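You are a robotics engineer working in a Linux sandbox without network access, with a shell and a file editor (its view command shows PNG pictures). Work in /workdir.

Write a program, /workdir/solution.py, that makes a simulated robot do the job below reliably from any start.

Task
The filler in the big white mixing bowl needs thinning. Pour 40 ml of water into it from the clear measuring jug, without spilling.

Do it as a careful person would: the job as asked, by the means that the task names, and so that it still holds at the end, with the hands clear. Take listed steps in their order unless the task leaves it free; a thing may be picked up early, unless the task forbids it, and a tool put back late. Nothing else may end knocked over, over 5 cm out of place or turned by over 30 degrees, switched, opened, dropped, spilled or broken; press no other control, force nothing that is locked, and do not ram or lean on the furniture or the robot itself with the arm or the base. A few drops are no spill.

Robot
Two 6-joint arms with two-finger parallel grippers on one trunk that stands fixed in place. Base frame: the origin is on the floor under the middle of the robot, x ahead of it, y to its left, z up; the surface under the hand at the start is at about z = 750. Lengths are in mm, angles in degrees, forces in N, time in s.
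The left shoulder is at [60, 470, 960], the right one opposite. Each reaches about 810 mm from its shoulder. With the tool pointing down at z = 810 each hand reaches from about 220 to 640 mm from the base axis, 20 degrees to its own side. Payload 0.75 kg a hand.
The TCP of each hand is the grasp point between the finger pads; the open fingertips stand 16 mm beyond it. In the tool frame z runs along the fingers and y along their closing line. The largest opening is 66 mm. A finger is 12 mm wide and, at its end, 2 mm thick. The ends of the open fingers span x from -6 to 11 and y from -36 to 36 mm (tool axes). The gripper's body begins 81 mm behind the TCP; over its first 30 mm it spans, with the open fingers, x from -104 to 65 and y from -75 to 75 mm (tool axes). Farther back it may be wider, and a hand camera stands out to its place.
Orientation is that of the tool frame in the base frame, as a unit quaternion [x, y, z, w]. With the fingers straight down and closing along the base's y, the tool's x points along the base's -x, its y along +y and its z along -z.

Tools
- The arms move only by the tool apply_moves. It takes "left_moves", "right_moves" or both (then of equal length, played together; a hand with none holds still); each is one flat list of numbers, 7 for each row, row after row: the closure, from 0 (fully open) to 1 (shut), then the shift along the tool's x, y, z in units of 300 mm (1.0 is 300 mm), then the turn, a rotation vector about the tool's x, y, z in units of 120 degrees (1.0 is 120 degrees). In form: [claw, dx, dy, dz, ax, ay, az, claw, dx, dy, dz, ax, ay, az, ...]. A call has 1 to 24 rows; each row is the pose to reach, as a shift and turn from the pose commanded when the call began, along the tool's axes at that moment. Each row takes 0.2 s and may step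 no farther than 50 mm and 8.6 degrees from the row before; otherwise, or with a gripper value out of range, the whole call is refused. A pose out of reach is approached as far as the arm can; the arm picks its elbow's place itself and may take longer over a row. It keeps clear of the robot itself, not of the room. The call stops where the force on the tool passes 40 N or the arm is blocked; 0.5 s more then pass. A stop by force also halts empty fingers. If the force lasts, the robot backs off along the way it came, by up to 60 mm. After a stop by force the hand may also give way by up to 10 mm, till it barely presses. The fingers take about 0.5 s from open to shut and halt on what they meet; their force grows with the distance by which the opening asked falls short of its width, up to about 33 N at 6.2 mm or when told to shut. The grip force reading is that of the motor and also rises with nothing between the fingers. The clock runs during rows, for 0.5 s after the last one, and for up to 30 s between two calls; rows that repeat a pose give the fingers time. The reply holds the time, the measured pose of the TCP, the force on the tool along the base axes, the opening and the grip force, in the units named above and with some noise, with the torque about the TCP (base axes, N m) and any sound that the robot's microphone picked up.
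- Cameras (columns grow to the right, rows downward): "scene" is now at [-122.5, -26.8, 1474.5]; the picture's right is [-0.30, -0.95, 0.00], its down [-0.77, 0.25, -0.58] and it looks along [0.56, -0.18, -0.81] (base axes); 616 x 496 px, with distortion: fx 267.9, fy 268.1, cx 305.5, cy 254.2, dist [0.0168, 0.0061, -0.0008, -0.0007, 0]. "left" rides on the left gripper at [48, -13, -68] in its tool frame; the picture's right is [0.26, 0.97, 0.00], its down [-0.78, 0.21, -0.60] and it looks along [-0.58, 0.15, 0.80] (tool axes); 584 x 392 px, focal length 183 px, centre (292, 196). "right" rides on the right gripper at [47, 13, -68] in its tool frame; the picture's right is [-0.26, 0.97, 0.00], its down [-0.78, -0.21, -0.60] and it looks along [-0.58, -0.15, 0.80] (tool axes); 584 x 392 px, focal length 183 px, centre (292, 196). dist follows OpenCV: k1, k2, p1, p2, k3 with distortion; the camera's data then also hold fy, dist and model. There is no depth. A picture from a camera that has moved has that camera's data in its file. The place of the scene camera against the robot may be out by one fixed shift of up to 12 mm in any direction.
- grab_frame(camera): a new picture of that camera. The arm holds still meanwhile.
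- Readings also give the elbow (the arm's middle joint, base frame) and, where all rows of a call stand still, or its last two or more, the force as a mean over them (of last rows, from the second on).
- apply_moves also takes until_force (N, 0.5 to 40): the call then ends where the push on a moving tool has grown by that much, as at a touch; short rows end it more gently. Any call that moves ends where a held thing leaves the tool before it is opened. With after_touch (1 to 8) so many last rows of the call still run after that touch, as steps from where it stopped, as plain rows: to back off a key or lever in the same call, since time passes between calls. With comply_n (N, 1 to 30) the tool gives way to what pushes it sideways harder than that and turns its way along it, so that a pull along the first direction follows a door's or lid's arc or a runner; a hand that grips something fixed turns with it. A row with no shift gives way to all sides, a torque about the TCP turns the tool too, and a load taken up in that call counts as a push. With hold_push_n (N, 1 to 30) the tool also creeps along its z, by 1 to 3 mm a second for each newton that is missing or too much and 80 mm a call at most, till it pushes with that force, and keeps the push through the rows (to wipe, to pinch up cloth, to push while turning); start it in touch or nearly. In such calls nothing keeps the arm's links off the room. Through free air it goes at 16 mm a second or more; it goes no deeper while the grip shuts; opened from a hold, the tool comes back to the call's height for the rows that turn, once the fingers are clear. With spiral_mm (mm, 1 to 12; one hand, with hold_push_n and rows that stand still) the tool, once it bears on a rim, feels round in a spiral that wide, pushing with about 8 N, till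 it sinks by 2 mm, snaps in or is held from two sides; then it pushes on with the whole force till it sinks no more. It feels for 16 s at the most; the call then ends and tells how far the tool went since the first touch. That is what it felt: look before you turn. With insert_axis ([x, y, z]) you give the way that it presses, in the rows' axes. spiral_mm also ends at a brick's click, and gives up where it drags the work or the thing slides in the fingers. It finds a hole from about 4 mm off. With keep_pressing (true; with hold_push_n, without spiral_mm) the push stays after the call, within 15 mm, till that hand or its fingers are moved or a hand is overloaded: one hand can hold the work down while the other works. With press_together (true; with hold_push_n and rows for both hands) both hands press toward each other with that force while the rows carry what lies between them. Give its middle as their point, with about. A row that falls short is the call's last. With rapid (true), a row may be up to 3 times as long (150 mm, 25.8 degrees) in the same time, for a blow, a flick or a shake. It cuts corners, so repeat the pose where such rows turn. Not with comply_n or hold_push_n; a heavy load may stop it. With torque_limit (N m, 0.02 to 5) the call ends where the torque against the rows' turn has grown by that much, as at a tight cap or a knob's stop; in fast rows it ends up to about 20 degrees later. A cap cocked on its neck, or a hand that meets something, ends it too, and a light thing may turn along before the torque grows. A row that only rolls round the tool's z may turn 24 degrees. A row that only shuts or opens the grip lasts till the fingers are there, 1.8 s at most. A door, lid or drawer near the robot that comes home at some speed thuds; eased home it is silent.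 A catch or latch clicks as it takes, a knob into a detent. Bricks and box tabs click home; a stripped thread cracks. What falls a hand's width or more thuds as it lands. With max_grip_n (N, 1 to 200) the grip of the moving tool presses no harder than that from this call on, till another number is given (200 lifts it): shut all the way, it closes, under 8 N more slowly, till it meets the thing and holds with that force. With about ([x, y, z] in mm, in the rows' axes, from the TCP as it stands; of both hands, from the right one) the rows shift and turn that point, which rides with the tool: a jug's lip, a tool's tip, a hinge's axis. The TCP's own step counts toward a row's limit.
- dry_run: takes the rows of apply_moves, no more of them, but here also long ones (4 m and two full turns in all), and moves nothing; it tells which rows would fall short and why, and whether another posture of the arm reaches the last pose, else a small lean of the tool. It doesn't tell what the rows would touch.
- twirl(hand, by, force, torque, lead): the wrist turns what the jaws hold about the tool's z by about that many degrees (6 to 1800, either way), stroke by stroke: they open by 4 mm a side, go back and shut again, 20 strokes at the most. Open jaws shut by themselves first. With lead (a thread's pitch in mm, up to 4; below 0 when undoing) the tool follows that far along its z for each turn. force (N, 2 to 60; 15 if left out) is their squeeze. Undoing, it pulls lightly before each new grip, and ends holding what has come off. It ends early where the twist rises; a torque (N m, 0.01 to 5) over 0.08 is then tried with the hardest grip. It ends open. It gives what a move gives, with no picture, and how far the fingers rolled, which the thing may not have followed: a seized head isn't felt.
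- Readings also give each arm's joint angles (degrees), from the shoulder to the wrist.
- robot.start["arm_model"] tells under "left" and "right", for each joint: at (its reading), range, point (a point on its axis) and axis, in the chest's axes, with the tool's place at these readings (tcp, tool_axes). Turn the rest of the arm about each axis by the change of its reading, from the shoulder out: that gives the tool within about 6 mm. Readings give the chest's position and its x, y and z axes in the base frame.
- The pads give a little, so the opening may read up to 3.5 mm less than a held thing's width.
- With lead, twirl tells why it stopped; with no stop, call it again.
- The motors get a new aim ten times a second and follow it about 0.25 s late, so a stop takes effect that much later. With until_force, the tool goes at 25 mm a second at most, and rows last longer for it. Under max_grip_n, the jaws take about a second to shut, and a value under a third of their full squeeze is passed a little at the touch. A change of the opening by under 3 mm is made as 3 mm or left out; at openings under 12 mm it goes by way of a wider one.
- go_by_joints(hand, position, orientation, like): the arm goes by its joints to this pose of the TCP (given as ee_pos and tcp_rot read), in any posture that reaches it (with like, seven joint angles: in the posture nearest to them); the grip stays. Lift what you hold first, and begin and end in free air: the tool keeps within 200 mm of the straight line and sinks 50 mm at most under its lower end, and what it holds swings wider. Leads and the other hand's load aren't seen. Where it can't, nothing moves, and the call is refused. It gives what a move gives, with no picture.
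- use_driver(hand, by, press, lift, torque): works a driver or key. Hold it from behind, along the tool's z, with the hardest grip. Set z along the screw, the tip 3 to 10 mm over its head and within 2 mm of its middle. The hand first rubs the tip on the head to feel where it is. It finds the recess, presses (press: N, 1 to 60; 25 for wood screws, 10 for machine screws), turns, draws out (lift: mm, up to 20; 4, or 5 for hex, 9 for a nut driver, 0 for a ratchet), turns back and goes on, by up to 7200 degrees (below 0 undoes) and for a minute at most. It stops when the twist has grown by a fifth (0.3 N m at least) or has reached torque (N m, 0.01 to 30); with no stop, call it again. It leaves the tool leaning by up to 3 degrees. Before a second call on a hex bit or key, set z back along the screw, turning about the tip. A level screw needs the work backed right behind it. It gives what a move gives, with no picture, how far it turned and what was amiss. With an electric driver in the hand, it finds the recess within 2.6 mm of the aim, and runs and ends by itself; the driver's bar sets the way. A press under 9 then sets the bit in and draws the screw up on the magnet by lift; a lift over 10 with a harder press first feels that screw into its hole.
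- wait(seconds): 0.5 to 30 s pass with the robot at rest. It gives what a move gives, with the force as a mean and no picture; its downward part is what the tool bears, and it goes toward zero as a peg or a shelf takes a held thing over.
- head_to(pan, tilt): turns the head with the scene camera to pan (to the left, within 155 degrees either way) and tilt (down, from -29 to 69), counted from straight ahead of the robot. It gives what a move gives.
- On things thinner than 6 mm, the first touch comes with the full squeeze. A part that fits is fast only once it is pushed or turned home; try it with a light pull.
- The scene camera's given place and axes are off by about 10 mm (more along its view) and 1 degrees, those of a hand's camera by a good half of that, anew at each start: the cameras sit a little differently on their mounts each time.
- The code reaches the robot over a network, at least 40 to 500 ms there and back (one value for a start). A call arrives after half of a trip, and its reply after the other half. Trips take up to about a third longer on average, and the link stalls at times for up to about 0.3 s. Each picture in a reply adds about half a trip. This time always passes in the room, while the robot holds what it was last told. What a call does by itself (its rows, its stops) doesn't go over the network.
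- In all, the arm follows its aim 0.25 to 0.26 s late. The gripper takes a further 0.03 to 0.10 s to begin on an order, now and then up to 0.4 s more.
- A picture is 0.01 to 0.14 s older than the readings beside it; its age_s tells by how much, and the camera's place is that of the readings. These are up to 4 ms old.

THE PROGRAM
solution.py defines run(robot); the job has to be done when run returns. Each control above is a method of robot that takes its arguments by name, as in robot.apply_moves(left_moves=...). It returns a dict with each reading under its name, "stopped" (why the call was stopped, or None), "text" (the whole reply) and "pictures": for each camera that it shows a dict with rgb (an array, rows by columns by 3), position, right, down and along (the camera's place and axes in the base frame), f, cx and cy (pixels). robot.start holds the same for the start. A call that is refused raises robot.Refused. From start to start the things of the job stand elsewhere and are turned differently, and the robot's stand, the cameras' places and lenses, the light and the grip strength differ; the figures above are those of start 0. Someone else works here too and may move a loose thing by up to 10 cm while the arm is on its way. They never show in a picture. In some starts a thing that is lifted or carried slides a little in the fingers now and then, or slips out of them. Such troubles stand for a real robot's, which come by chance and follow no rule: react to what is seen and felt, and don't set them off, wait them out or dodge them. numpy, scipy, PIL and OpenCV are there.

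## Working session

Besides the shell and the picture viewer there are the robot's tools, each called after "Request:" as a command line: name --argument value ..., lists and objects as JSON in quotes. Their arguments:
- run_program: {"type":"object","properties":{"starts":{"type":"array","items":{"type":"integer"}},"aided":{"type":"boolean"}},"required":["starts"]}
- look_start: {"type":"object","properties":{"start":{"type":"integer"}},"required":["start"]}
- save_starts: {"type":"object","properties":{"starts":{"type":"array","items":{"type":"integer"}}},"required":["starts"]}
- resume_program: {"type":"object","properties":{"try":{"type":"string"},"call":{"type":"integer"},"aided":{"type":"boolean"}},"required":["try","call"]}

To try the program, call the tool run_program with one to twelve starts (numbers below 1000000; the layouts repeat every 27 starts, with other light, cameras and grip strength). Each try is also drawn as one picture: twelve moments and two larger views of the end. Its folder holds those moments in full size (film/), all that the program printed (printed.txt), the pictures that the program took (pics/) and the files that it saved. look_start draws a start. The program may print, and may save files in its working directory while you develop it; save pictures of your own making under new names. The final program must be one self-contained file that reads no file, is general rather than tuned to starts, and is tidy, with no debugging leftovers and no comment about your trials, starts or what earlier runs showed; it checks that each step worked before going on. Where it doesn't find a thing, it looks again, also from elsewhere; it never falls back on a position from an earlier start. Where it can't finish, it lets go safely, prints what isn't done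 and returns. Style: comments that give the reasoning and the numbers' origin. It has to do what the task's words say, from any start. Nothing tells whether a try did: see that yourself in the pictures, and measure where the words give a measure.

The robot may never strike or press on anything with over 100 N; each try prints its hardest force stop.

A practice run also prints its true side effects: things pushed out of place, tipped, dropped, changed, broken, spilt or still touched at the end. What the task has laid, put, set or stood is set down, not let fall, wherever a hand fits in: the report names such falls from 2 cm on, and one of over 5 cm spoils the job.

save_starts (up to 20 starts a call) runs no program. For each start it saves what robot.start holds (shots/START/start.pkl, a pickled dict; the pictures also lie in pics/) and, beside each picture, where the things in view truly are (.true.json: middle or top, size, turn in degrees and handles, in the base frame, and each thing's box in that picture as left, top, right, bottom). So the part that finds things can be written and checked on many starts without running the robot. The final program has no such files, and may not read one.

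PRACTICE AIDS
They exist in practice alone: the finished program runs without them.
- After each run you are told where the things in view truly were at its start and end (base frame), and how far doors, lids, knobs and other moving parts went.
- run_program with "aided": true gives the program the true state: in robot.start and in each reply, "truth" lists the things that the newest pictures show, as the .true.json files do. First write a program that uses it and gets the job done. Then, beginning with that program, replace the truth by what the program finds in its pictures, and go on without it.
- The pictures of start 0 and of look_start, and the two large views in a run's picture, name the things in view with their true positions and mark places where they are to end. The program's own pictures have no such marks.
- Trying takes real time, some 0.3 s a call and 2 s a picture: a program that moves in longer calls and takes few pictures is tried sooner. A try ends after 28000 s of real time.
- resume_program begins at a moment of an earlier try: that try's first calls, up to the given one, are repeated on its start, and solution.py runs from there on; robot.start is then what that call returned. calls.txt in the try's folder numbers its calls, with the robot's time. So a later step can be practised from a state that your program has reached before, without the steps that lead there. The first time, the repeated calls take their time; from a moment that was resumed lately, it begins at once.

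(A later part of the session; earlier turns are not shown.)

```bash
cd /workdir; sed -n 520,1175p dev/final.py | head -c 29000
```

```text
    """State: the place of PIVOT (3), the turn from the expected axes (3), the water's level and slope (3).

    spread is how far each of these may be off. camera_turn is how far the camera's direction may be off,
    which shifts and turns the jug together.
    """
    PIVOT = np.array([0, 0, 60.0])

    def __init__(self, picture, base, axes, level, spread, looks, camera_turn=0.0):
        self.axes, self.looks = axes, looks
        self.expected = np.r_[base + axes @ self.PIVOT, 0, 0, 0, level, 0, 0]
        lever = np.zeros((9, 3))
        lever[:3] = np.cross(np.eye(3), self.expected[:3] - picture.eye).T * np.radians(1)
        lever[3:6] = np.eye(3)
        self.prior = np.diag(spread) ** 2 + camera_turn ** 2 * lever @ lever.T

    def pose(self, state):
        axes = turn(state[3:6]) @ self.axes
        return state[:3] - axes @ self.PIVOT, axes

    def place(self, states, outline, points):
        afloat = np.char.startswith(outline.parts, "water")
        local = np.repeat((points - self.PIVOT)[None], len(states), 0)
        local[:, afloat, 2] += states[:, 6:7] + np.tan(np.radians(states[:, 7:9])) @ points[afloat, :2].T
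        return local @ (turn(states[:, 3:6]) @ self.axes).transpose(0, 2, 1) + states[:, None, :3]

    def outline(self, picture, state):
        """Rings are split where the sight lines touch the wall: part 1 is the near arc, part 2 the far one."""
        base, axes = self.pose(state)
        eye = (picture.eye - base) @ axes
        facing = heading(eye)
        half = np.degrees(np.arccos(np.clip(radius(eye[2]) / np.hypot(*eye[:2]), -0.9, 0.95)))
        near = facing + np.linspace(-half, half, 25)
        whole = np.r_[near, facing + np.linspace(half, 360 - half, 31)[1:]]
        surface = state[6] + radius(state[6]) * level_dir(whole)[:, :2] @ np.tan(np.radians(state[7:9]))
        water, rim, z = on_wall(whole, surface, WALL) * [1, 1, 0], on_rim(whole), np.linspace(4, 140, 21)
        short, long = np.linspace(MARKS_FROM, SHORT_MARKS_TO, 4), np.linspace(MARKS_FROM, LONG_MARKS_TO, 7)
        lines = {"side": [on_wall(facing + half, z), on_wall(facing - half, z[::-1])],
                 "water1": [water[:25]], "water2": [water[24:]], "rim1": [rim[:25][::-1]], "rim2": [rim[24:]],
                 "floor": [level_dir(near) * FLOOR_RING[0] + FLOOR_RING[1] * UP],
                 "base": [level_dir(near) * BASE_RING[0] + BASE_RING[1] * UP],
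                 "spout": [on_rim(np.linspace(-24, 24, 9))], "handle": handle_lines(eye),
                 "marks": [on_wall(long if i % 2 else short, mark) for i, mark in enumerate(MARKS)],
                 "figures": [on_wall(np.linspace(88, 104, 5), mark) for mark in MARKS[1::2]]}
        outline = Outline()
        for part, cue, weight in self.looks:
            for line in lines[part]:
                outline.add(part, line, cue, weight)
        return outline


# -------------------------------------------------------------------------------------------------- arms

class Arm:
    """Moves one hand by poses in the base frame, and makes up for how far the soft joints trail them."""

    def __init__(self, robot, side):
        self.robot, self.side, self.shoulder = robot, side, SHOULDER[side]
        self.claw, self.slipped = 0.0, False
        self.read(robot.start)
        self.aim_here()

    def read(self, reply):
        self.tcp = np.array(reply[self.side + "_ee_pos"], float)
        self.tool = Rotation.from_quat(reply[self.side + "_tcp_rot"]).as_matrix()
        self.opening = reply[self.side + "_gripper_width"]

    def aim_here(self):
        """At the start and after a stop, the robot takes the measured pose as the commanded one."""
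        self.aim_tcp, self.aim_tool = self.tcp, self.tool
        self.droop, self.twist = np.zeros(3), np.eye(3)

    def play(self, poses, **options):
        """Commands the poses, one a row (0.2 s), in the units and the 24 rows a call of apply_moves."""
        for first in range(0, len(poses), 24):
            rows = []
            for tcp, tool in poses[first:first + 24]:
                rows += [self.claw, *(tcp - self.aim_tcp) @ self.aim_tool / 300,
                         *turn_vector(self.aim_tool.T @ tool) / 120]
            reply = self.robot.apply_moves(**{self.side + "_moves": [float(v) for v in rows]}, **options)
            self.read(reply)
            self.aim_tcp, self.aim_tool = tcp, tool
            if reply["stopped"]:
                self.aim_here()
                self.slipped |= "left the tool" in reply["stopped"]
                raise Blocked(f"the {self.side} arm was stopped ({reply['stopped']})")

    def glide(self, centre, tool, step, swing, hold=1, **options):
        """Takes the wrist's centre along a straight line, by at most step mm and swing degrees a row."""
        start, change = wrist(self.aim_tcp, self.aim_tool), turn_vector(tool @ self.aim_tool.T)
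        length, angle = np.linalg.norm(centre - start), np.linalg.norm(change)
        count = int(max(length / step, angle / swing, (length + WRIST * np.radians(angle)) / 49)) + 1
        poses = []
        for part in np.linspace(0, 1, count + 1)[1:]:
            axes = turn(part * change) @ self.aim_tool
            poses.append((start + part * (centre - start) + WRIST * axes[:, 2], axes))
        self.play(poses + poses[-1:] * hold, **options)

    def go(self, tcp, tool, step=15, swing=3, rounds=0, within=4):
        """Goes to a pose, then corrects for what is missing up to `rounds` times."""
        centre = wrist(tcp, tool)
        try:
            self.glide(centre + self.droop, self.twist @ tool, step, swing)
        except Blocked:
            # The joints' friction alone can pass for a collision; a real one stops the slow move too.
            self.glide(centre, tool, step / 3, swing / 3)
        for _ in range(rounds):
            askew = turn_vector(tool @ self.tool.T)
            if np.linalg.norm(tcp - self.tcp) < within and np.linalg.norm(askew) < within / 4:
                break
            self.droop = self.droop + 0.8 * (centre - wrist(self.tcp, self.tool))
            self.twist = turn(0.8 * askew) @ self.twist
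            self.go(tcp, tool, 5, 1)

    def set_jaws(self, opening):
        self.claw = 1 - opening / 66
        self.play([(self.aim_tcp, self.aim_tool)] * 3)

    def reach(self, tcp, tool):
        return np.linalg.norm(wrist(tcp, tool) - self.shoulder)

    def drawn_in(self, tcp, tool, reach=535):
        """The pose, shifted level toward the shoulder until the wrist is within reach.

        Beyond about 535 mm the arm is so stretched that its friction reads almost like a collision.
        """
        out = wrist(tcp, tool) - self.shoulder
        excess = np.hypot(*out[:2]) - np.sqrt(reach ** 2 - out[2] ** 2)
        return tcp - max(excess, 0) * level_dir(heading(out)), tool

    def viewpoint(self, target, bearing, elevation, distance, skew=0):
        """The pose from which the camera sees the target below the fingers; skew turns the hand aside."""
        away = turn(bearing * UP) @ turn([0, -elevation, 0])[:, 0]
        tool = turn(-skew * UP) @ frame(-away, -UP) @ turn([0, 17, 0])
        return target + distance * away - tool @ CAMERA[self.side], tool

    def look_from(self, tcp, tool):
        self.go(*self.drawn_in(tcp, tool, 555), step=30, swing=6)

    def park(self):
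        self.go(PARK[self.side], DOWN, step=30, swing=6)


# --------------------------------------------------------------------------------------------------- job

class Job:
    def __init__(self, robot):
        self.robot, self.rng = robot, np.random.default_rng(0)
        self.left, self.right = Arm(robot, "left"), Arm(robot, "right")
        self.mount = None                       # the right camera's shift and turn on its mount
        self.room = self.bowl = None            # the scene with the hands parked; the middle of the bowl's rim
        self.origin = None                      # where the jug was first found
        self.place = self.spout = None          # where it stands, and its spout's heading
        self.level = 32.0                       # of the water; until it is seen, a jug a quarter full
        self.stand = None                       # place and spout heading at which to set it down
        self.grip = self.picked = None          # the hand in the jug's frame; the jug's pose when it was gripped
        self.near_jug = self.lifted = self.dipped = False
        self.too_high = 0.0                     # how much higher the hand set the jug down than it took it
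        self.poured = 0.0

    # ---- finding things

    def picture(self, camera):
        data = self.robot.grab_frame(camera=camera)["pictures"][camera]
        picture = Picture(data, gap=3 if camera == "scene" else 5)
        if camera == "right":
            # This camera guides the fingers into the handle, so its mount is first measured against them.
            if self.mount is None:
                self.mount = Fit(picture, Fingers(picture, self.right), self.rng).state
            picture.eye = picture.eye + self.mount[:3] @ picture.axes
            picture.axes = turn(self.mount[3:]).T @ picture.axes
        return picture

    def spot_bowl(self, picture, middle, reach):
        """The middle of the bowl's rim, or None."""
        model = Bowl(scan(picture, Bowl, middle, reach)[0])
        sight = model.expected - picture.eye
        model.prior += 0.04 ** 2 * np.outer(sight, sight)   # the distance is known to about 4 %
        seen = Fit(picture, model, self.rng, widest=2)
        return seen.state if seen.merit > 23 else None

    def standing_jugs(self, picture, middle, reach, blur):
        def standing(place):
            return Jug(picture, np.r_[place, TABLE], np.eye(3), self.level, np.ones(9), ABOVE)

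        return scan(picture, standing, middle, reach, blur)

    def survey(self, pan):
        """Finds the bowl in the scene, and gives the two likeliest places of the jug within reach."""
        self.left.park()
        self.right.park()
        self.robot.head_to(pan=pan, tilt=50)
        picture = self.picture("scene")
        bowl = self.spot_bowl(picture, np.array([600.0, -80.0]), 300)
        if bowl is None:
            return []
        self.room, self.bowl, places = picture, bowl, []
        for place in self.standing_jugs(picture, np.array([400.0, -50.0]), 300, 1.3):
            if 220 < place[0] < 620 and all(np.linalg.norm(place - other) > 130 for other in places + [bowl[:2]]):
                places.append(place)
        return places[:2]

    def spot_above(self, picture, place):
        """The fit of the jug standing near place, or None unless one heading of its spout is clearly the best."""
        guess = np.r_[self.standing_jugs(picture, place, 120, 3)[0], TABLE]   # it may have been moved by 100
        model = Jug(picture, guess, np.eye(3), self.level, [8, 8, 5, .3, .3, .1, 8, .05, .05], ABOVE, 4.0)
        body = Fit(picture, model, self.rng, widest=6, tries=3)
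        if body.merit < 30:
            return None
        # The round body does not tell the heading; the handle and the marks do. They are faint, so the four
        # likeliest headings are each fitted in full.
        (base, axes), level, headings, fits = body.pose, body.state[6], np.arange(0, 360, 3), []

        def turned(spout, looks):
            return Jug(picture, base, axes @ jug_axes(spout), level, [2, 2, 2, .3, .3, 5, 3, .05, .05], looks, 2.0)

        models = [turned(spout, FACING) for spout in headings]
        scores = np.array([merit_of(picture, model, model.expected) for model in models])
        for _ in range(4):
            spout = headings[scores.argmax()]
            scores[np.abs(wrapped(headings - spout)) < 25] = -np.inf
            fits.append(Fit(picture, turned(spout, ABOVE + FACING), self.rng, widest=3))
        best = max(fits, key=lambda fit: fit.merit)
        rivals = [fit.merit for fit in fits if fit.pose[1][:, 0] @ best.pose[1][:, 0] < np.cos(np.radians(20))]
        return best if best.merit > max(rivals, default=30) + 6.5 else None

    def overview(self, place, bearings):
        """Looks for the jug near place from above, from one bearing after another."""
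        arm = self.right
        arm.claw = 0.0
        for bearing in bearings:
            arm.look_from(*arm.viewpoint(np.r_[place[:2], TABLE + 70], bearing, 55, 290))
            picture = self.picture("right")
            if seen := self.spot_above(picture, place):
                # The jug is upright, so any lean that it seems to have is the camera's and is taken out.
                base, axes = seen.pose
                lean = leaning(axes[:, 2])
                self.place = np.r_[(picture.eye + (base - picture.eye) @ lean)[:2], TABLE]
                self.spout = heading(axes[:, 0] @ lean)
                if self.origin is None:
                    self.origin, self.level = self.place, seen.state[6]
                return True
        return False

    def locate(self):
        """Finds the standing jug: first where it was left, then anywhere, with the head turned three ways."""
        if self.origin is not None and self.overview(self.place, (285, 245, 205)):
            return
        for pan in (-4, -25, 15):
            if any(self.overview(place, (200, 240, 280)) for place in self.survey(pan)):
                return
        raise Trouble("the bowl and the standing jug were not found")

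    # ---- measuring the water

    def gauge_view(self, base, spout, aside, elevation, distance):
        return self.left.viewpoint(base + 33 * UP, spout + SCALE + aside, elevation, distance, skew=32)

    def suits(self, place, spout, slack):
        """Can a jug that stands so be both gauged by the left hand and taken for pouring by the right one?

        At a heading of about 40 its scale faces the left shoulder and its right side the right one.
        The limits on reach keep all joints within their ranges.
        """
        hand = hand_pose(planned_grip(1, FLAT), place, jug_axes(spout), 10)
        return (abs(spout - 40) < 24 and place[0] > NEAREST - slack and clears_deck(*hand)
                and 385 - 2 * slack < self.right.reach(*hand) < 490 + slack
                and self.left.reach(*self.gauge_view(place, spout, *VIEWS[2])) < 545 + slack)

    def gauge(self):
        """The water in the standing jug, or None unless four views agree on its level within 0.6 mm."""
        base, axes, level = self.place, jug_axes(self.spout), self.level
        spread, wobble, levels = [14, 14, 12, .3, .3, 4, 4, .05, .05], 3.0, []   # the two arms err differently
        self.left.claw = 0.9
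        for view in VIEWS:
            self.left.look_from(*self.gauge_view(base, self.spout, *view))
            picture = self.picture("left")
            model = Jug(picture, base, axes, level, spread, GAUGE, wobble)
            seen = Fit(picture, model, self.rng, tries=2 if levels else 5)
            if seen.merit > 35:
                base, axes = seen.pose
                levels.append(seen.state[6])
                spread, wobble, level = [4, 4, 4, .5, .5, 1.5, 2, .05, .05], 1.0, np.median(levels)
            elif not levels:
                break   # the first view is from afar; the hand goes no nearer to a jug it has not seen
        self.left.look_from(*self.gauge_view(base, self.spout, -10, 45, 330))
        self.left.park()
        agreed = [other for other in levels if abs(other - level) < 0.6]
        if len(agreed) < 4:
            return None
        self.level = np.mean(agreed)
        return volume(self.level)

    def measure(self):
        for _ in range(ATTEMPTS):
            self.locate()
            if not self.suits(self.place, self.spout, 45):
                self.rearrange()
            elif water := self.gauge():
                return water
        raise Trouble("the water in the jug could not be measured")

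    # ---- taking, carrying and standing the jug

    def plan_stand(self, grip):
        """The suitable place on the bare table that is nearest to where the jug was found."""
        arm, table = self.right, self.room.channels["table"]

        def bare(place):
            ring = self.room.project(place + 75 * level_dir(np.arange(0, 360, 10)))
            return np.percentile(sample(table, ring[None]), 8) > brightest - 0.65   # the floor is far darker

        def fits(place, spout, slack):
            tcp, tool = hand_pose(grip, place, jug_axes(spout))
            coming = wrist(*hand_pose(planned_grip(1, FLAT), place, jug_axes(spout), 70))
            return (arm.reach(tcp, tool) < 510 + slack and clears_deck(tcp - 35 * level_dir(heading(tool[:, 2])), tool)
                    and np.linalg.norm((coming - self.bowl)[:2]) > RIM_OUTSIDE + 52 and self.suits(place, spout, 0))

        brightest = np.percentile(table, 92)
        steps = [np.array([x, y, 0]) for x in range(-200, 201, 10) for y in range(-200, 201, 10)]
        places = self.origin + sorted(steps, key=np.linalg.norm)
        # At 260 from the bowl the jug is off the drop sheet. The room between the sheet and the deck is narrow,
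        # so if need be the arm stretches farther, and at last the jug stands on the sheet's edge.
        for slack, apart in ((0, 260), (25, 260), (25, 240), (40, 220)):
            for place in places[np.linalg.norm((places - self.bowl)[:, :2], axis=1) > apart]:
                for spout in (44, 36):   # the fingers turn the jug back by some degrees as they shut
                    if place[0] > NEAREST and bare(place) and fits(place, spout, slack):
                        return place, spout
        raise Trouble("there is no free place within reach to stand the jug")

    def rearrange(self):
        """Stands the jug where it suits, after nudging it on the table if the hand cannot get a deep hold."""
        arm, axes = self.right, jug_axes(self.spout)
        side = 1 if axes[:, 1] @ (self.place + axes @ BAR - arm.shoulder) > 0 else -1
        tcp, tool = hand_pose(planned_grip(side, SLOPING), self.place, axes, 10)
        bend = wrapped(heading(wrist(tcp, tool) - arm.shoulder) - heading(tool[:, 2]))
        if not clears_deck(tcp, tool):
            self.handle(side, ENTRY, lambda: self.nudge(25, 0))
        elif arm.reach(tcp, tool) > 575 or abs(bend) < 30:   # in line with the forearm, the wrist would flip
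            self.handle(side, ENTRY, lambda: self.nudge(0, 25 * side))
        else:
            self.handle(side, SLOPING, self.lift)

    def handle(self, side, hold, *steps):
        """Takes the jug and does the steps; whatever comes of them, it ends standing and let go."""
        if hold is not ENTRY:
            self.stand = self.plan_stand(planned_grip(side, hold))
        try:
            self.take(side, hold)
            for step in steps:
                step()
        except Trouble as trouble:
            print(f"Starting over, since {trouble}.")
        self.put_away()

    def fit_beside(self, picture, base, axes, spread, wobble, looks=BESIDE, **effort):
        spreads = [spread, spread, spread, .4, .4, spread / 2, 2, .05, .05]
        return Fit(picture, Jug(picture, base, axes, self.level, spreads, looks, wobble), self.rng, **effort)

    def spot_beside(self):
        """The fit of the jug as the hand sees it from the side.

        The arm's readings may be off by 10 degrees and put the jug 45 mm to one side. A search that wide
        finds false fits, so the room's vertical settles the jug's lean and height, and narrow searches
        begin at several places.
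        """
        arm, picture = self.right, self.picture("right")
        up, votes = plumb(picture)
        lean, wobble = (leaning(up), 0.8) if votes > FEW_VOTES else (np.eye(3), 3.0)
        along = jug_axes(heading(arm.tool[:, 2]))

        def best(offsets):
            bases = [arm.tcp + lean @ (self.place + along @ [ahead, left, 0] - arm.tcp) for ahead, left in offsets]
            return max((self.fit_beside(picture, base, lean @ jug_axes(self.spout), 9, wobble, BESIDE + RIM,
                                        widest=4, tries=1) for base in bases), key=lambda fit: fit.merit)

        seen = best([(0, left) for left in range(-48, 49, 16)])
        seen = max(seen, self.fit_beside(picture, *seen.pose, 5, 0.8, BESIDE + RIM, widest=3), key=lambda f: f.merit)
        if seen.merit < 45:   # only partly in view, or someone has moved it
            other = best([(ahead, left) for ahead in (-80, -40, 0, 40, 80) for left in range(-105, 106, 35)])
            if other.merit > 45 and np.linalg.norm(other.pose[0] - seen.pose[0]) > 20:
                raise Trouble("the jug has been moved")
        if seen.merit < 22:
            raise Trouble("the jug is not where it was seen")
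        return seen

    def line_up(self, grip):
        """Brings the hand to 55 mm before the handle, and gives the jug's pose as seen from there.

        The readings are off by an amount that changes with the arm's posture. A jug seen from nearly
        the gripping posture is off by the same amount, so the two errors cancel.
        """
        arm, base, axes = self.right, self.place, jug_axes(self.spout)
        for _ in range(3):
            arm.go(*hand_pose(grip, base, axes, 125), step=14, swing=4, rounds=1, within=12)
            seen = self.spot_beside()
            shift, (base, axes) = np.linalg.norm(seen.pose[0] - base), seen.pose
            if seen.merit > 42 or shift < 15:
                break
        else:
            raise Trouble("the pictures do not agree on the jug's place")
        for _ in range(3):
            arm.go(*hand_pose(grip, base, axes, 55), step=14, swing=4, rounds=3, within=3)
            seen = self.fit_beside(self.picture("right"), base, axes, 3, 0.7)
            if seen.merit < 15:
                raise Trouble("the jug's handle is not where it was seen")
            base, axes = seen.pose
            if np.linalg.norm(hand_pose(grip, base, axes, 55)[0] - arm.tcp) < 5:
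                break
        return base, axes

    def take(self, side, hold):
        arm, entry, grip = self.right, planned_grip(side, ENTRY), planned_grip(side, hold)
        arm.claw = 1 - 30 / 66   # wide enough for the bar, narrow enough for one finger to enter the loop
        tcp, tool = hand_pose(entry, self.place + 110 * UP, jug_axes(self.spout), 90)
        arm.go(*arm.drawn_in(tcp, tool @ turn([0, 35, 0]), 550), step=25, swing=6)
        self.near_jug, self.too_high = True, 0.0
        base, axes = self.line_up(entry)
        arm.go(*hand_pose(entry, base, axes, 22), step=8)
        arm.go(*hand_pose(planned_grip(side, ENTRY._replace(yaw=hold.yaw)), base, axes), step=8, rounds=1)
        if hold is ENTRY:
            arm.set_jaws(0)
        else:
            arm.go(*hand_pose(grip, base, axes, 10), step=8, swing=2.5, rounds=2)
            deeper = 5
            for _ in range(4):
                arm.set_jaws(16)   # nearly shut, so that the inner finger does not push the jug's wall
                arm.go(*hand_pose(grip, base, axes, -deeper), step=5, rounds=2, within=2.5)
                arm.set_jaws(0)
                if arm.opening < SEATED:
                    break
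                deeper += min(3 + 5 * (arm.opening - SEATED), 6)   # 5 mm deeper is about 1 mm less opening
        if not GRIPPED[0] < arm.opening < GRIPPED[1]:
            raise Trouble("the fingers did not shut on the handle")
        self.picked, self.grip = (arm.tcp - axes @ grip[0], axes), (grip[0], axes.T @ arm.tool)

    def held(self):
        """The held jug's base and axes, going by the arm's readings."""
        axes = self.right.tool @ self.grip[1].T
        return self.right.tcp - axes @ self.grip[0], axes

    def tilt(self):
        return np.degrees(np.arccos(np.clip(self.held()[1][2, 2], -1, 1)))

    def sag(self):
        return np.interp(self.right.opening, SAG_OPENINGS, SAGS)

    def carry(self, base, axes, **pace):
        self.right.go(*self.right.drawn_in(*hand_pose(self.grip, base, axes), 580), **pace)

    def aloft(self, base, axes):
        """The hand's pose with the jug well above the bowl's rim and all else on the table."""
        return self.right.drawn_in(*hand_pose(self.grip, base + 180 * UP, axes))

    def nudge(self, ahead, degrees):
        base, axes = self.picked
        self.place = self.place + [ahead, 0, 0]
        self.carry(base + [ahead, 0, 0], turn(degrees * UP) @ axes, step=6, swing=1.5)

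    def lift(self):
        base, axes = self.picked
        self.lifted, self.right.slipped = True, False
        self.carry(base + 30 * UP, axes, step=6)
        self.right.go(*self.aloft(base, axes))

    def swing_over(self, *there):
        """Carries the jug there. A hand that has to cross the forearm's line does so high and far out,
        where the forearm is level and the wrist need not flip."""
        arm = self.right
        poses = (arm.tcp, arm.tool), there
        outward = [(wrist(*pose) - arm.shoulder) * [1, 1, 0] for pose in poses]
        bends = [np.cross(out, tool[:, 2])[2] for out, (_, tool) in zip(outward, poses)]
        if bends[0] * bends[1] < 0:
            bearing = heading(outward[0] + outward[1])
            tool = jug_axes(bearing - heading(self.grip[1][:, 2])) @ self.grip[1]
            arm.go(arm.shoulder + 450 * level_dir(bearing) + 245 * UP + WRIST * tool[:, 2], tool, step=20, swing=4)
        arm.go(*there, step=20, swing=4)

    def put_down(self):
        arm, (base, axes), (place, spout) = self.right, self.picked, self.stand
        if self.tilt() > 25:
            arm.go(*self.pour_pose(12, 80), swing=4)   # the last drops still fall into the bowl
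        grip_height = hand_pose(self.grip, base, axes)[0][2]
        axes = turn((spout - heading(axes[:, 0])) * UP) @ axes
        hanging = axes @ turn([0, -self.sag(), 0])
        base = np.r_[place[:2], base[2]] + (axes - hanging) @ BAR
        self.swing_over(*self.aloft(base, hanging))
        self.carry(base + 75 * UP, hanging, rounds=1, within=8)
        self.carry(base + 45 * UP, hanging, step=10)
        self.place = place
        # Feel for the table. Friction can pass for a touch, and the jug may hang lower than it was taken,
        # so a touch counts only near the height of the grip, or where a firmer push gets no farther.
        for force in (7, 13, 13, 20, 20):
            before = arm.tcp[2] - grip_height
            with suppress(Blocked):
                below = wrist(arm.aim_tcp, arm.aim_tool) - (before + 30) * UP
                arm.glide(below, arm.aim_tool, 5, 3, hold=0, until_force=force)
            height = arm.tcp[2] - grip_height
            if height < 8 or (height > before - 3 and force >= (13 if height < 22 else 20)):
                break
        self.lifted, self.too_high = False, np.clip(height, 0, 25)

    def withdraw(self):
        """Lets go and takes the finger out of the handle's loop.

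        A jug that has swung between the pads rights itself toward the hand, by up to 40 mm. So the hand
        stays low for as long as the deck allows, and goes up only 125 mm away.
        """
        arm, bearing = self.right, heading(self.right.tool[:, 2])
        away, steep = -level_dir(bearing), frame(jug_axes(bearing, ENTRY.pitch)[:, 0], -UP)
        arm.set_jaws(16)
        tcp, tool = arm.tcp + (3 - self.too_high) * UP, arm.tool
        low = max([15] + [back for back in (30, 45, 60, 75) if clears_deck(tcp + back * away, tool)])
        arm.go(tcp + 15 * away, tool, step=6)
        arm.set_jaws(30)
        if low > 15:
            arm.go(tcp + low * away, tool, step=8)
        arm.go(*arm.drawn_in(tcp + (low + 55) * away + 22 * UP, steep, 580), step=10)
        arm.go(*arm.drawn_in(tcp + max(low + 60, 125) * away + 55 * UP, steep, 570), step=14)
        arm.go(*arm.drawn_in(arm.tcp + 95 * UP, steep), step=25)
        self.near_jug = False

    def put_away(self):
        """A jug that has slipped may still hang in the fingers, so they only ever open on the table."""
        for _ in range(3):
            if self.lifted:
                with suppress(Trouble):
                    self.put_down()
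        if self.lifted:
            raise Trouble("the jug could not be set down")
        if self.near_jug:
            self.withdraw()

    # ---- pouring

    def pour_pose(self, tilt, rise=0.0):
        """The hand's pose for this tilt of the jug. The wrist's centre stays put, so that its light joints
        alone do the tipping; it is placed for the lip to be over the bowl at a usual pouring tilt."""
        arm = self.right
        spout = heading(self.bowl - arm.shoulder) - 58   # keeps the wrist's joints mid-range
        axes = jug_axes(spout, 65)
        # The jug's belly clears the rim, and the stream's forward throw ends in the bowl's middle.
        lip = np.r_[self.bowl[:2], RIM_HEIGHT + 115 + rise] - 12 * level_dir(spout)
        centre = wrist(*hand_pose(self.grip, lip - axes @ LIP, axes))
        tool = jug_axes(spout, tilt) @ self.grip[
```

```bash
cd /workdir; sed -n 1075,1175p dev/final.py; cat dev/an.py; cat dev/b17.py
```

```text
        missing = max(tilt - self.tilt(), 1)
        self.tip([*np.linspace(0, missing, int(missing) + 2)[1:], missing])

    def bowl_moved(self):
        """Looks at the bowl again, since someone may have moved it, and follows it if so."""
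        bowl = self.spot_bowl(self.picture("scene"), self.bowl, 120)
        if bowl is None:
            self.robot.head_to(pan=self.rng.uniform(-25, 15), tilt=50)
            bowl = self.spot_bowl(self.picture("scene"), self.bowl, 180)
        if bowl is None:
            raise Trouble("the bowl is not where it was seen")
        if np.linalg.norm((bowl - self.bowl)[:2]) < 25:
            return False
        self.bowl = bowl
        self.stand = self.plan_stand(self.grip)
        return True

    def check_grip(self):
        if self.right.slipped or not LOOSE < self.right.opening < SEATED + 0.7:
            raise Trouble("the handle does not lie firmly in the fingers")

    def note_lead(self, leads):
        """Adds to leads how many degrees farther the hand tilts the jug than the arm's readings say.

        The readings are off by up to 6 degrees, and one degree is about 9 ml; so the hand camera
        takes the true vertical from the room.
        """
        self.check_grip()
        up, votes = plumb(self.picture("right"))
        if votes > FEW_VOTES:
            jug_up = self.right.tool @ planned_grip(1, FLAT)[1][2]
            leads.append(np.degrees(np.arccos(up @ jug_up)) - self.tilt())

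    def pour(self, water, excess):
        """One dip: tips the jug by excess beyond the tilt at which its water reaches the lip, and back."""
        arm, brim, leads = self.right, brim_tilt(water), []
        self.check_grip()
        self.swing_over(*self.pour_pose(15, 80))
        for _ in range(3):
            arm.go(*self.pour_pose(brim - 32, 95), rounds=1, within=12)
            if not self.bowl_moved():
                break
        # Five pictures on the way toward the brim, since the room shows few upright edges at some tilts.
        # Until they agree, each step allows for the larger of the last two leads.
        self.note_lead(leads)
        self.creep(brim - 26)
        self.note_lead(leads)
        arm.go(*self.pour_pose(brim - 21 - max(leads, default=4)), step=10, swing=1.5)
        for short in (16, 11):
            self.note_lead(leads)
            self.creep(brim - short - max(leads[-2:], default=4))
        self.note_lead(leads)
        agreed = [lead for lead in leads if abs(lead - np.median(leads)) < 0.6]
        if len(agreed) < 3:
            raise Trouble("the pictures do not agree on the jug's tilt")
        brim -= np.mean(agreed)   # now as the arm will read it
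        self.creep(brim - self.sag() - 3)
        base, axes = self.held()
        if self.bowl_moved() or np.linalg.norm((base + axes @ LIP - self.bowl)[:2]) > RIM_INSIDE - 37:
            raise Trouble("the spout is not well over the bowl")
        arm.read(self.robot.wait(seconds=0.5))   # the water settles in the spout
        self.check_grip()
        # The whole dip is one call, so that the network's delays do not change its timing: down by a degree
        # a row, four rows at the peak, then briskly back so that the stream breaks off cleanly.
        peak = brim + excess - self.sag() - self.tilt()
        self.dipped = True
        self.tip([*np.arange(peak, 0, -1.0)[::-1], *[peak] * 4, *np.arange(peak - 4, -9, -3)])

    def do(self):
        start = water = self.measure()
        bias = 0.0   # degrees by which the dips act deeper than planned
        for _ in range(ATTEMPTS):
            planned, self.dipped = excess_for(0.95 * (AMOUNT - self.poured) / water), False
            self.handle(1, FLAT, self.lift, lambda: self.pour(water, planned - bias))
            before, water = water, self.measure()
            self.poured, dipped, self.dipped = start - water, self.dipped, False
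            if self.poured > AMOUNT - NEAR:
                return
            if dipped:   # about half of a miss is chance, the rest will come again
                bias += 0.5 * (excess_for(1 - water / before) - planned)
        raise Trouble("too many dips fell short")

    def finish(self):
        self.put_away()
        self.left.park()
        self.right.park()


def run(robot):
    job = Job(robot)
    try:
        job.do()
        verdict = "Done" if job.poured < AMOUNT + 2 * NEAR else "Too much went in"
        print(f"{verdict}: by the jug's level, {job.poured:.1f} ml were poured into the bowl.")
    except (Trouble, robot.Refused) as trouble:
        unknown = " and one dip that was not measured" if job.dipped else ""
        print(f"Not done: {trouble}. Poured so far: {job.poured:.0f} of {AMOUNT:.0f} ml{unknown}.")
    try:
        job.finish()
    except (Trouble, robot.Refused) as trouble:
        print(f"The hands are not clear: {trouble}.")
exec(open('dev/dv.py').read())
exec(open('dev/final.py').read())
np.set_printoptions(precision=1,suppress=True,linewidth=200)
import os
def lean(axes): return np.degrees(np.arccos(np.clip(axes[2,2],-1,1)))
def calibrated(data,mount):
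    p=Picture(data,5); p.rgb=data['rgb']; p.eye=p.eye+mount[:3]@p.axes; p.axes=turn(mount[3:]).T@p.axes; return p
def getlog(run):
    f=f'runs/{run}/rec.pkl'; return pickle.load(open(f if os.path.exists(f) else f.replace('rec.','log.'),'rb'))
def pdata(L,k):
    d=dict(L['pics'][k][1]); d['rgb']=cv2.imdecode(d['rgb'],-1); return d
def fitpic(L,f):
    d=pdata(L,f['pic']); pic=Picture(d,gap=3 if L['pics'][f['pic']][0]=='scene' else 5); pic.eye,pic.axes=f['eye'],f['cam']; pic.rgb=d['rgb']
    m=object.__new__(globals()[f['kind']]); vars(m).update(f['model']); m.picture=pic; return pic,m
def calls(L,a,b,side='right'):
    for n,(name,w,r) in list(enumerate(L['calls']))[a:b]:
        if name!='grab_frame': print(n+1,name[:5],round(r['time']),np.array(r[side+'_ee_pos']),np.array(r[side+'_joint angles'])[[0,1,3,4,5,6]].round(),np.array(r[side+'_wrist_force']).round(),r[side+'_gripper_width'],(r['stopped'] or '')[:50])
def overlay(L,ns,n=4,size=440,**k):
    show([draw(*fitpic(L,L['fits'][i]),L['fits'][i]['state'],size=size,text=str(i),flip=L['pics'][L['fits'][i]['pic']][0]!='scene',**k) for i in ns],n=n)
def raw(L,ks,n=3):
    show([cv2.putText(cv2.cvtColor(pdata(L,k)['rgb'],cv2.COLOR_RGB2BGR)[::-1,::-1].copy(),str(k),(5,20),0,.7,(0,255,255),2) for k in ks],n=n)
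exec(open('dev/an.py').read())
L=getlog(sys.argv[1])
for i,f in enumerate(L['fits']):
    if f['kind']=='Jug' and f['where']!='gauge':
        pic,m=fitpic(L,f) if 0 else (None,None); ax=turn(f['state'][3:6])@f['model']['axes']; b=f['state'][:3]-ax@[0,0,60]
        last=L['fits'][i+1]['pic']!=f['pic'] if i+1<len(L['fits']) else True
        if last:
            same=[(g['merit'],n) for n,g in enumerate(L['fits']) if g['pic']==f['pic'] and g['kind']=='Jug']; n=max(same)[1]; g=L['fits'][n]; ax=turn(g['state'][3:6])@g['model']['axes']; b=g['state'][:3]-ax@[0,0,60]
            print(n,g['where'][5:8],'p',g['pic'],'c',L['pics'][g['pic']][2]['call'],[round(m) for m,_ in same],b.round(),round(heading(ax[:,0])),'lean',round(lean(ax)))
print([(c,a[0]) for c,p,a in L['notes']])
```

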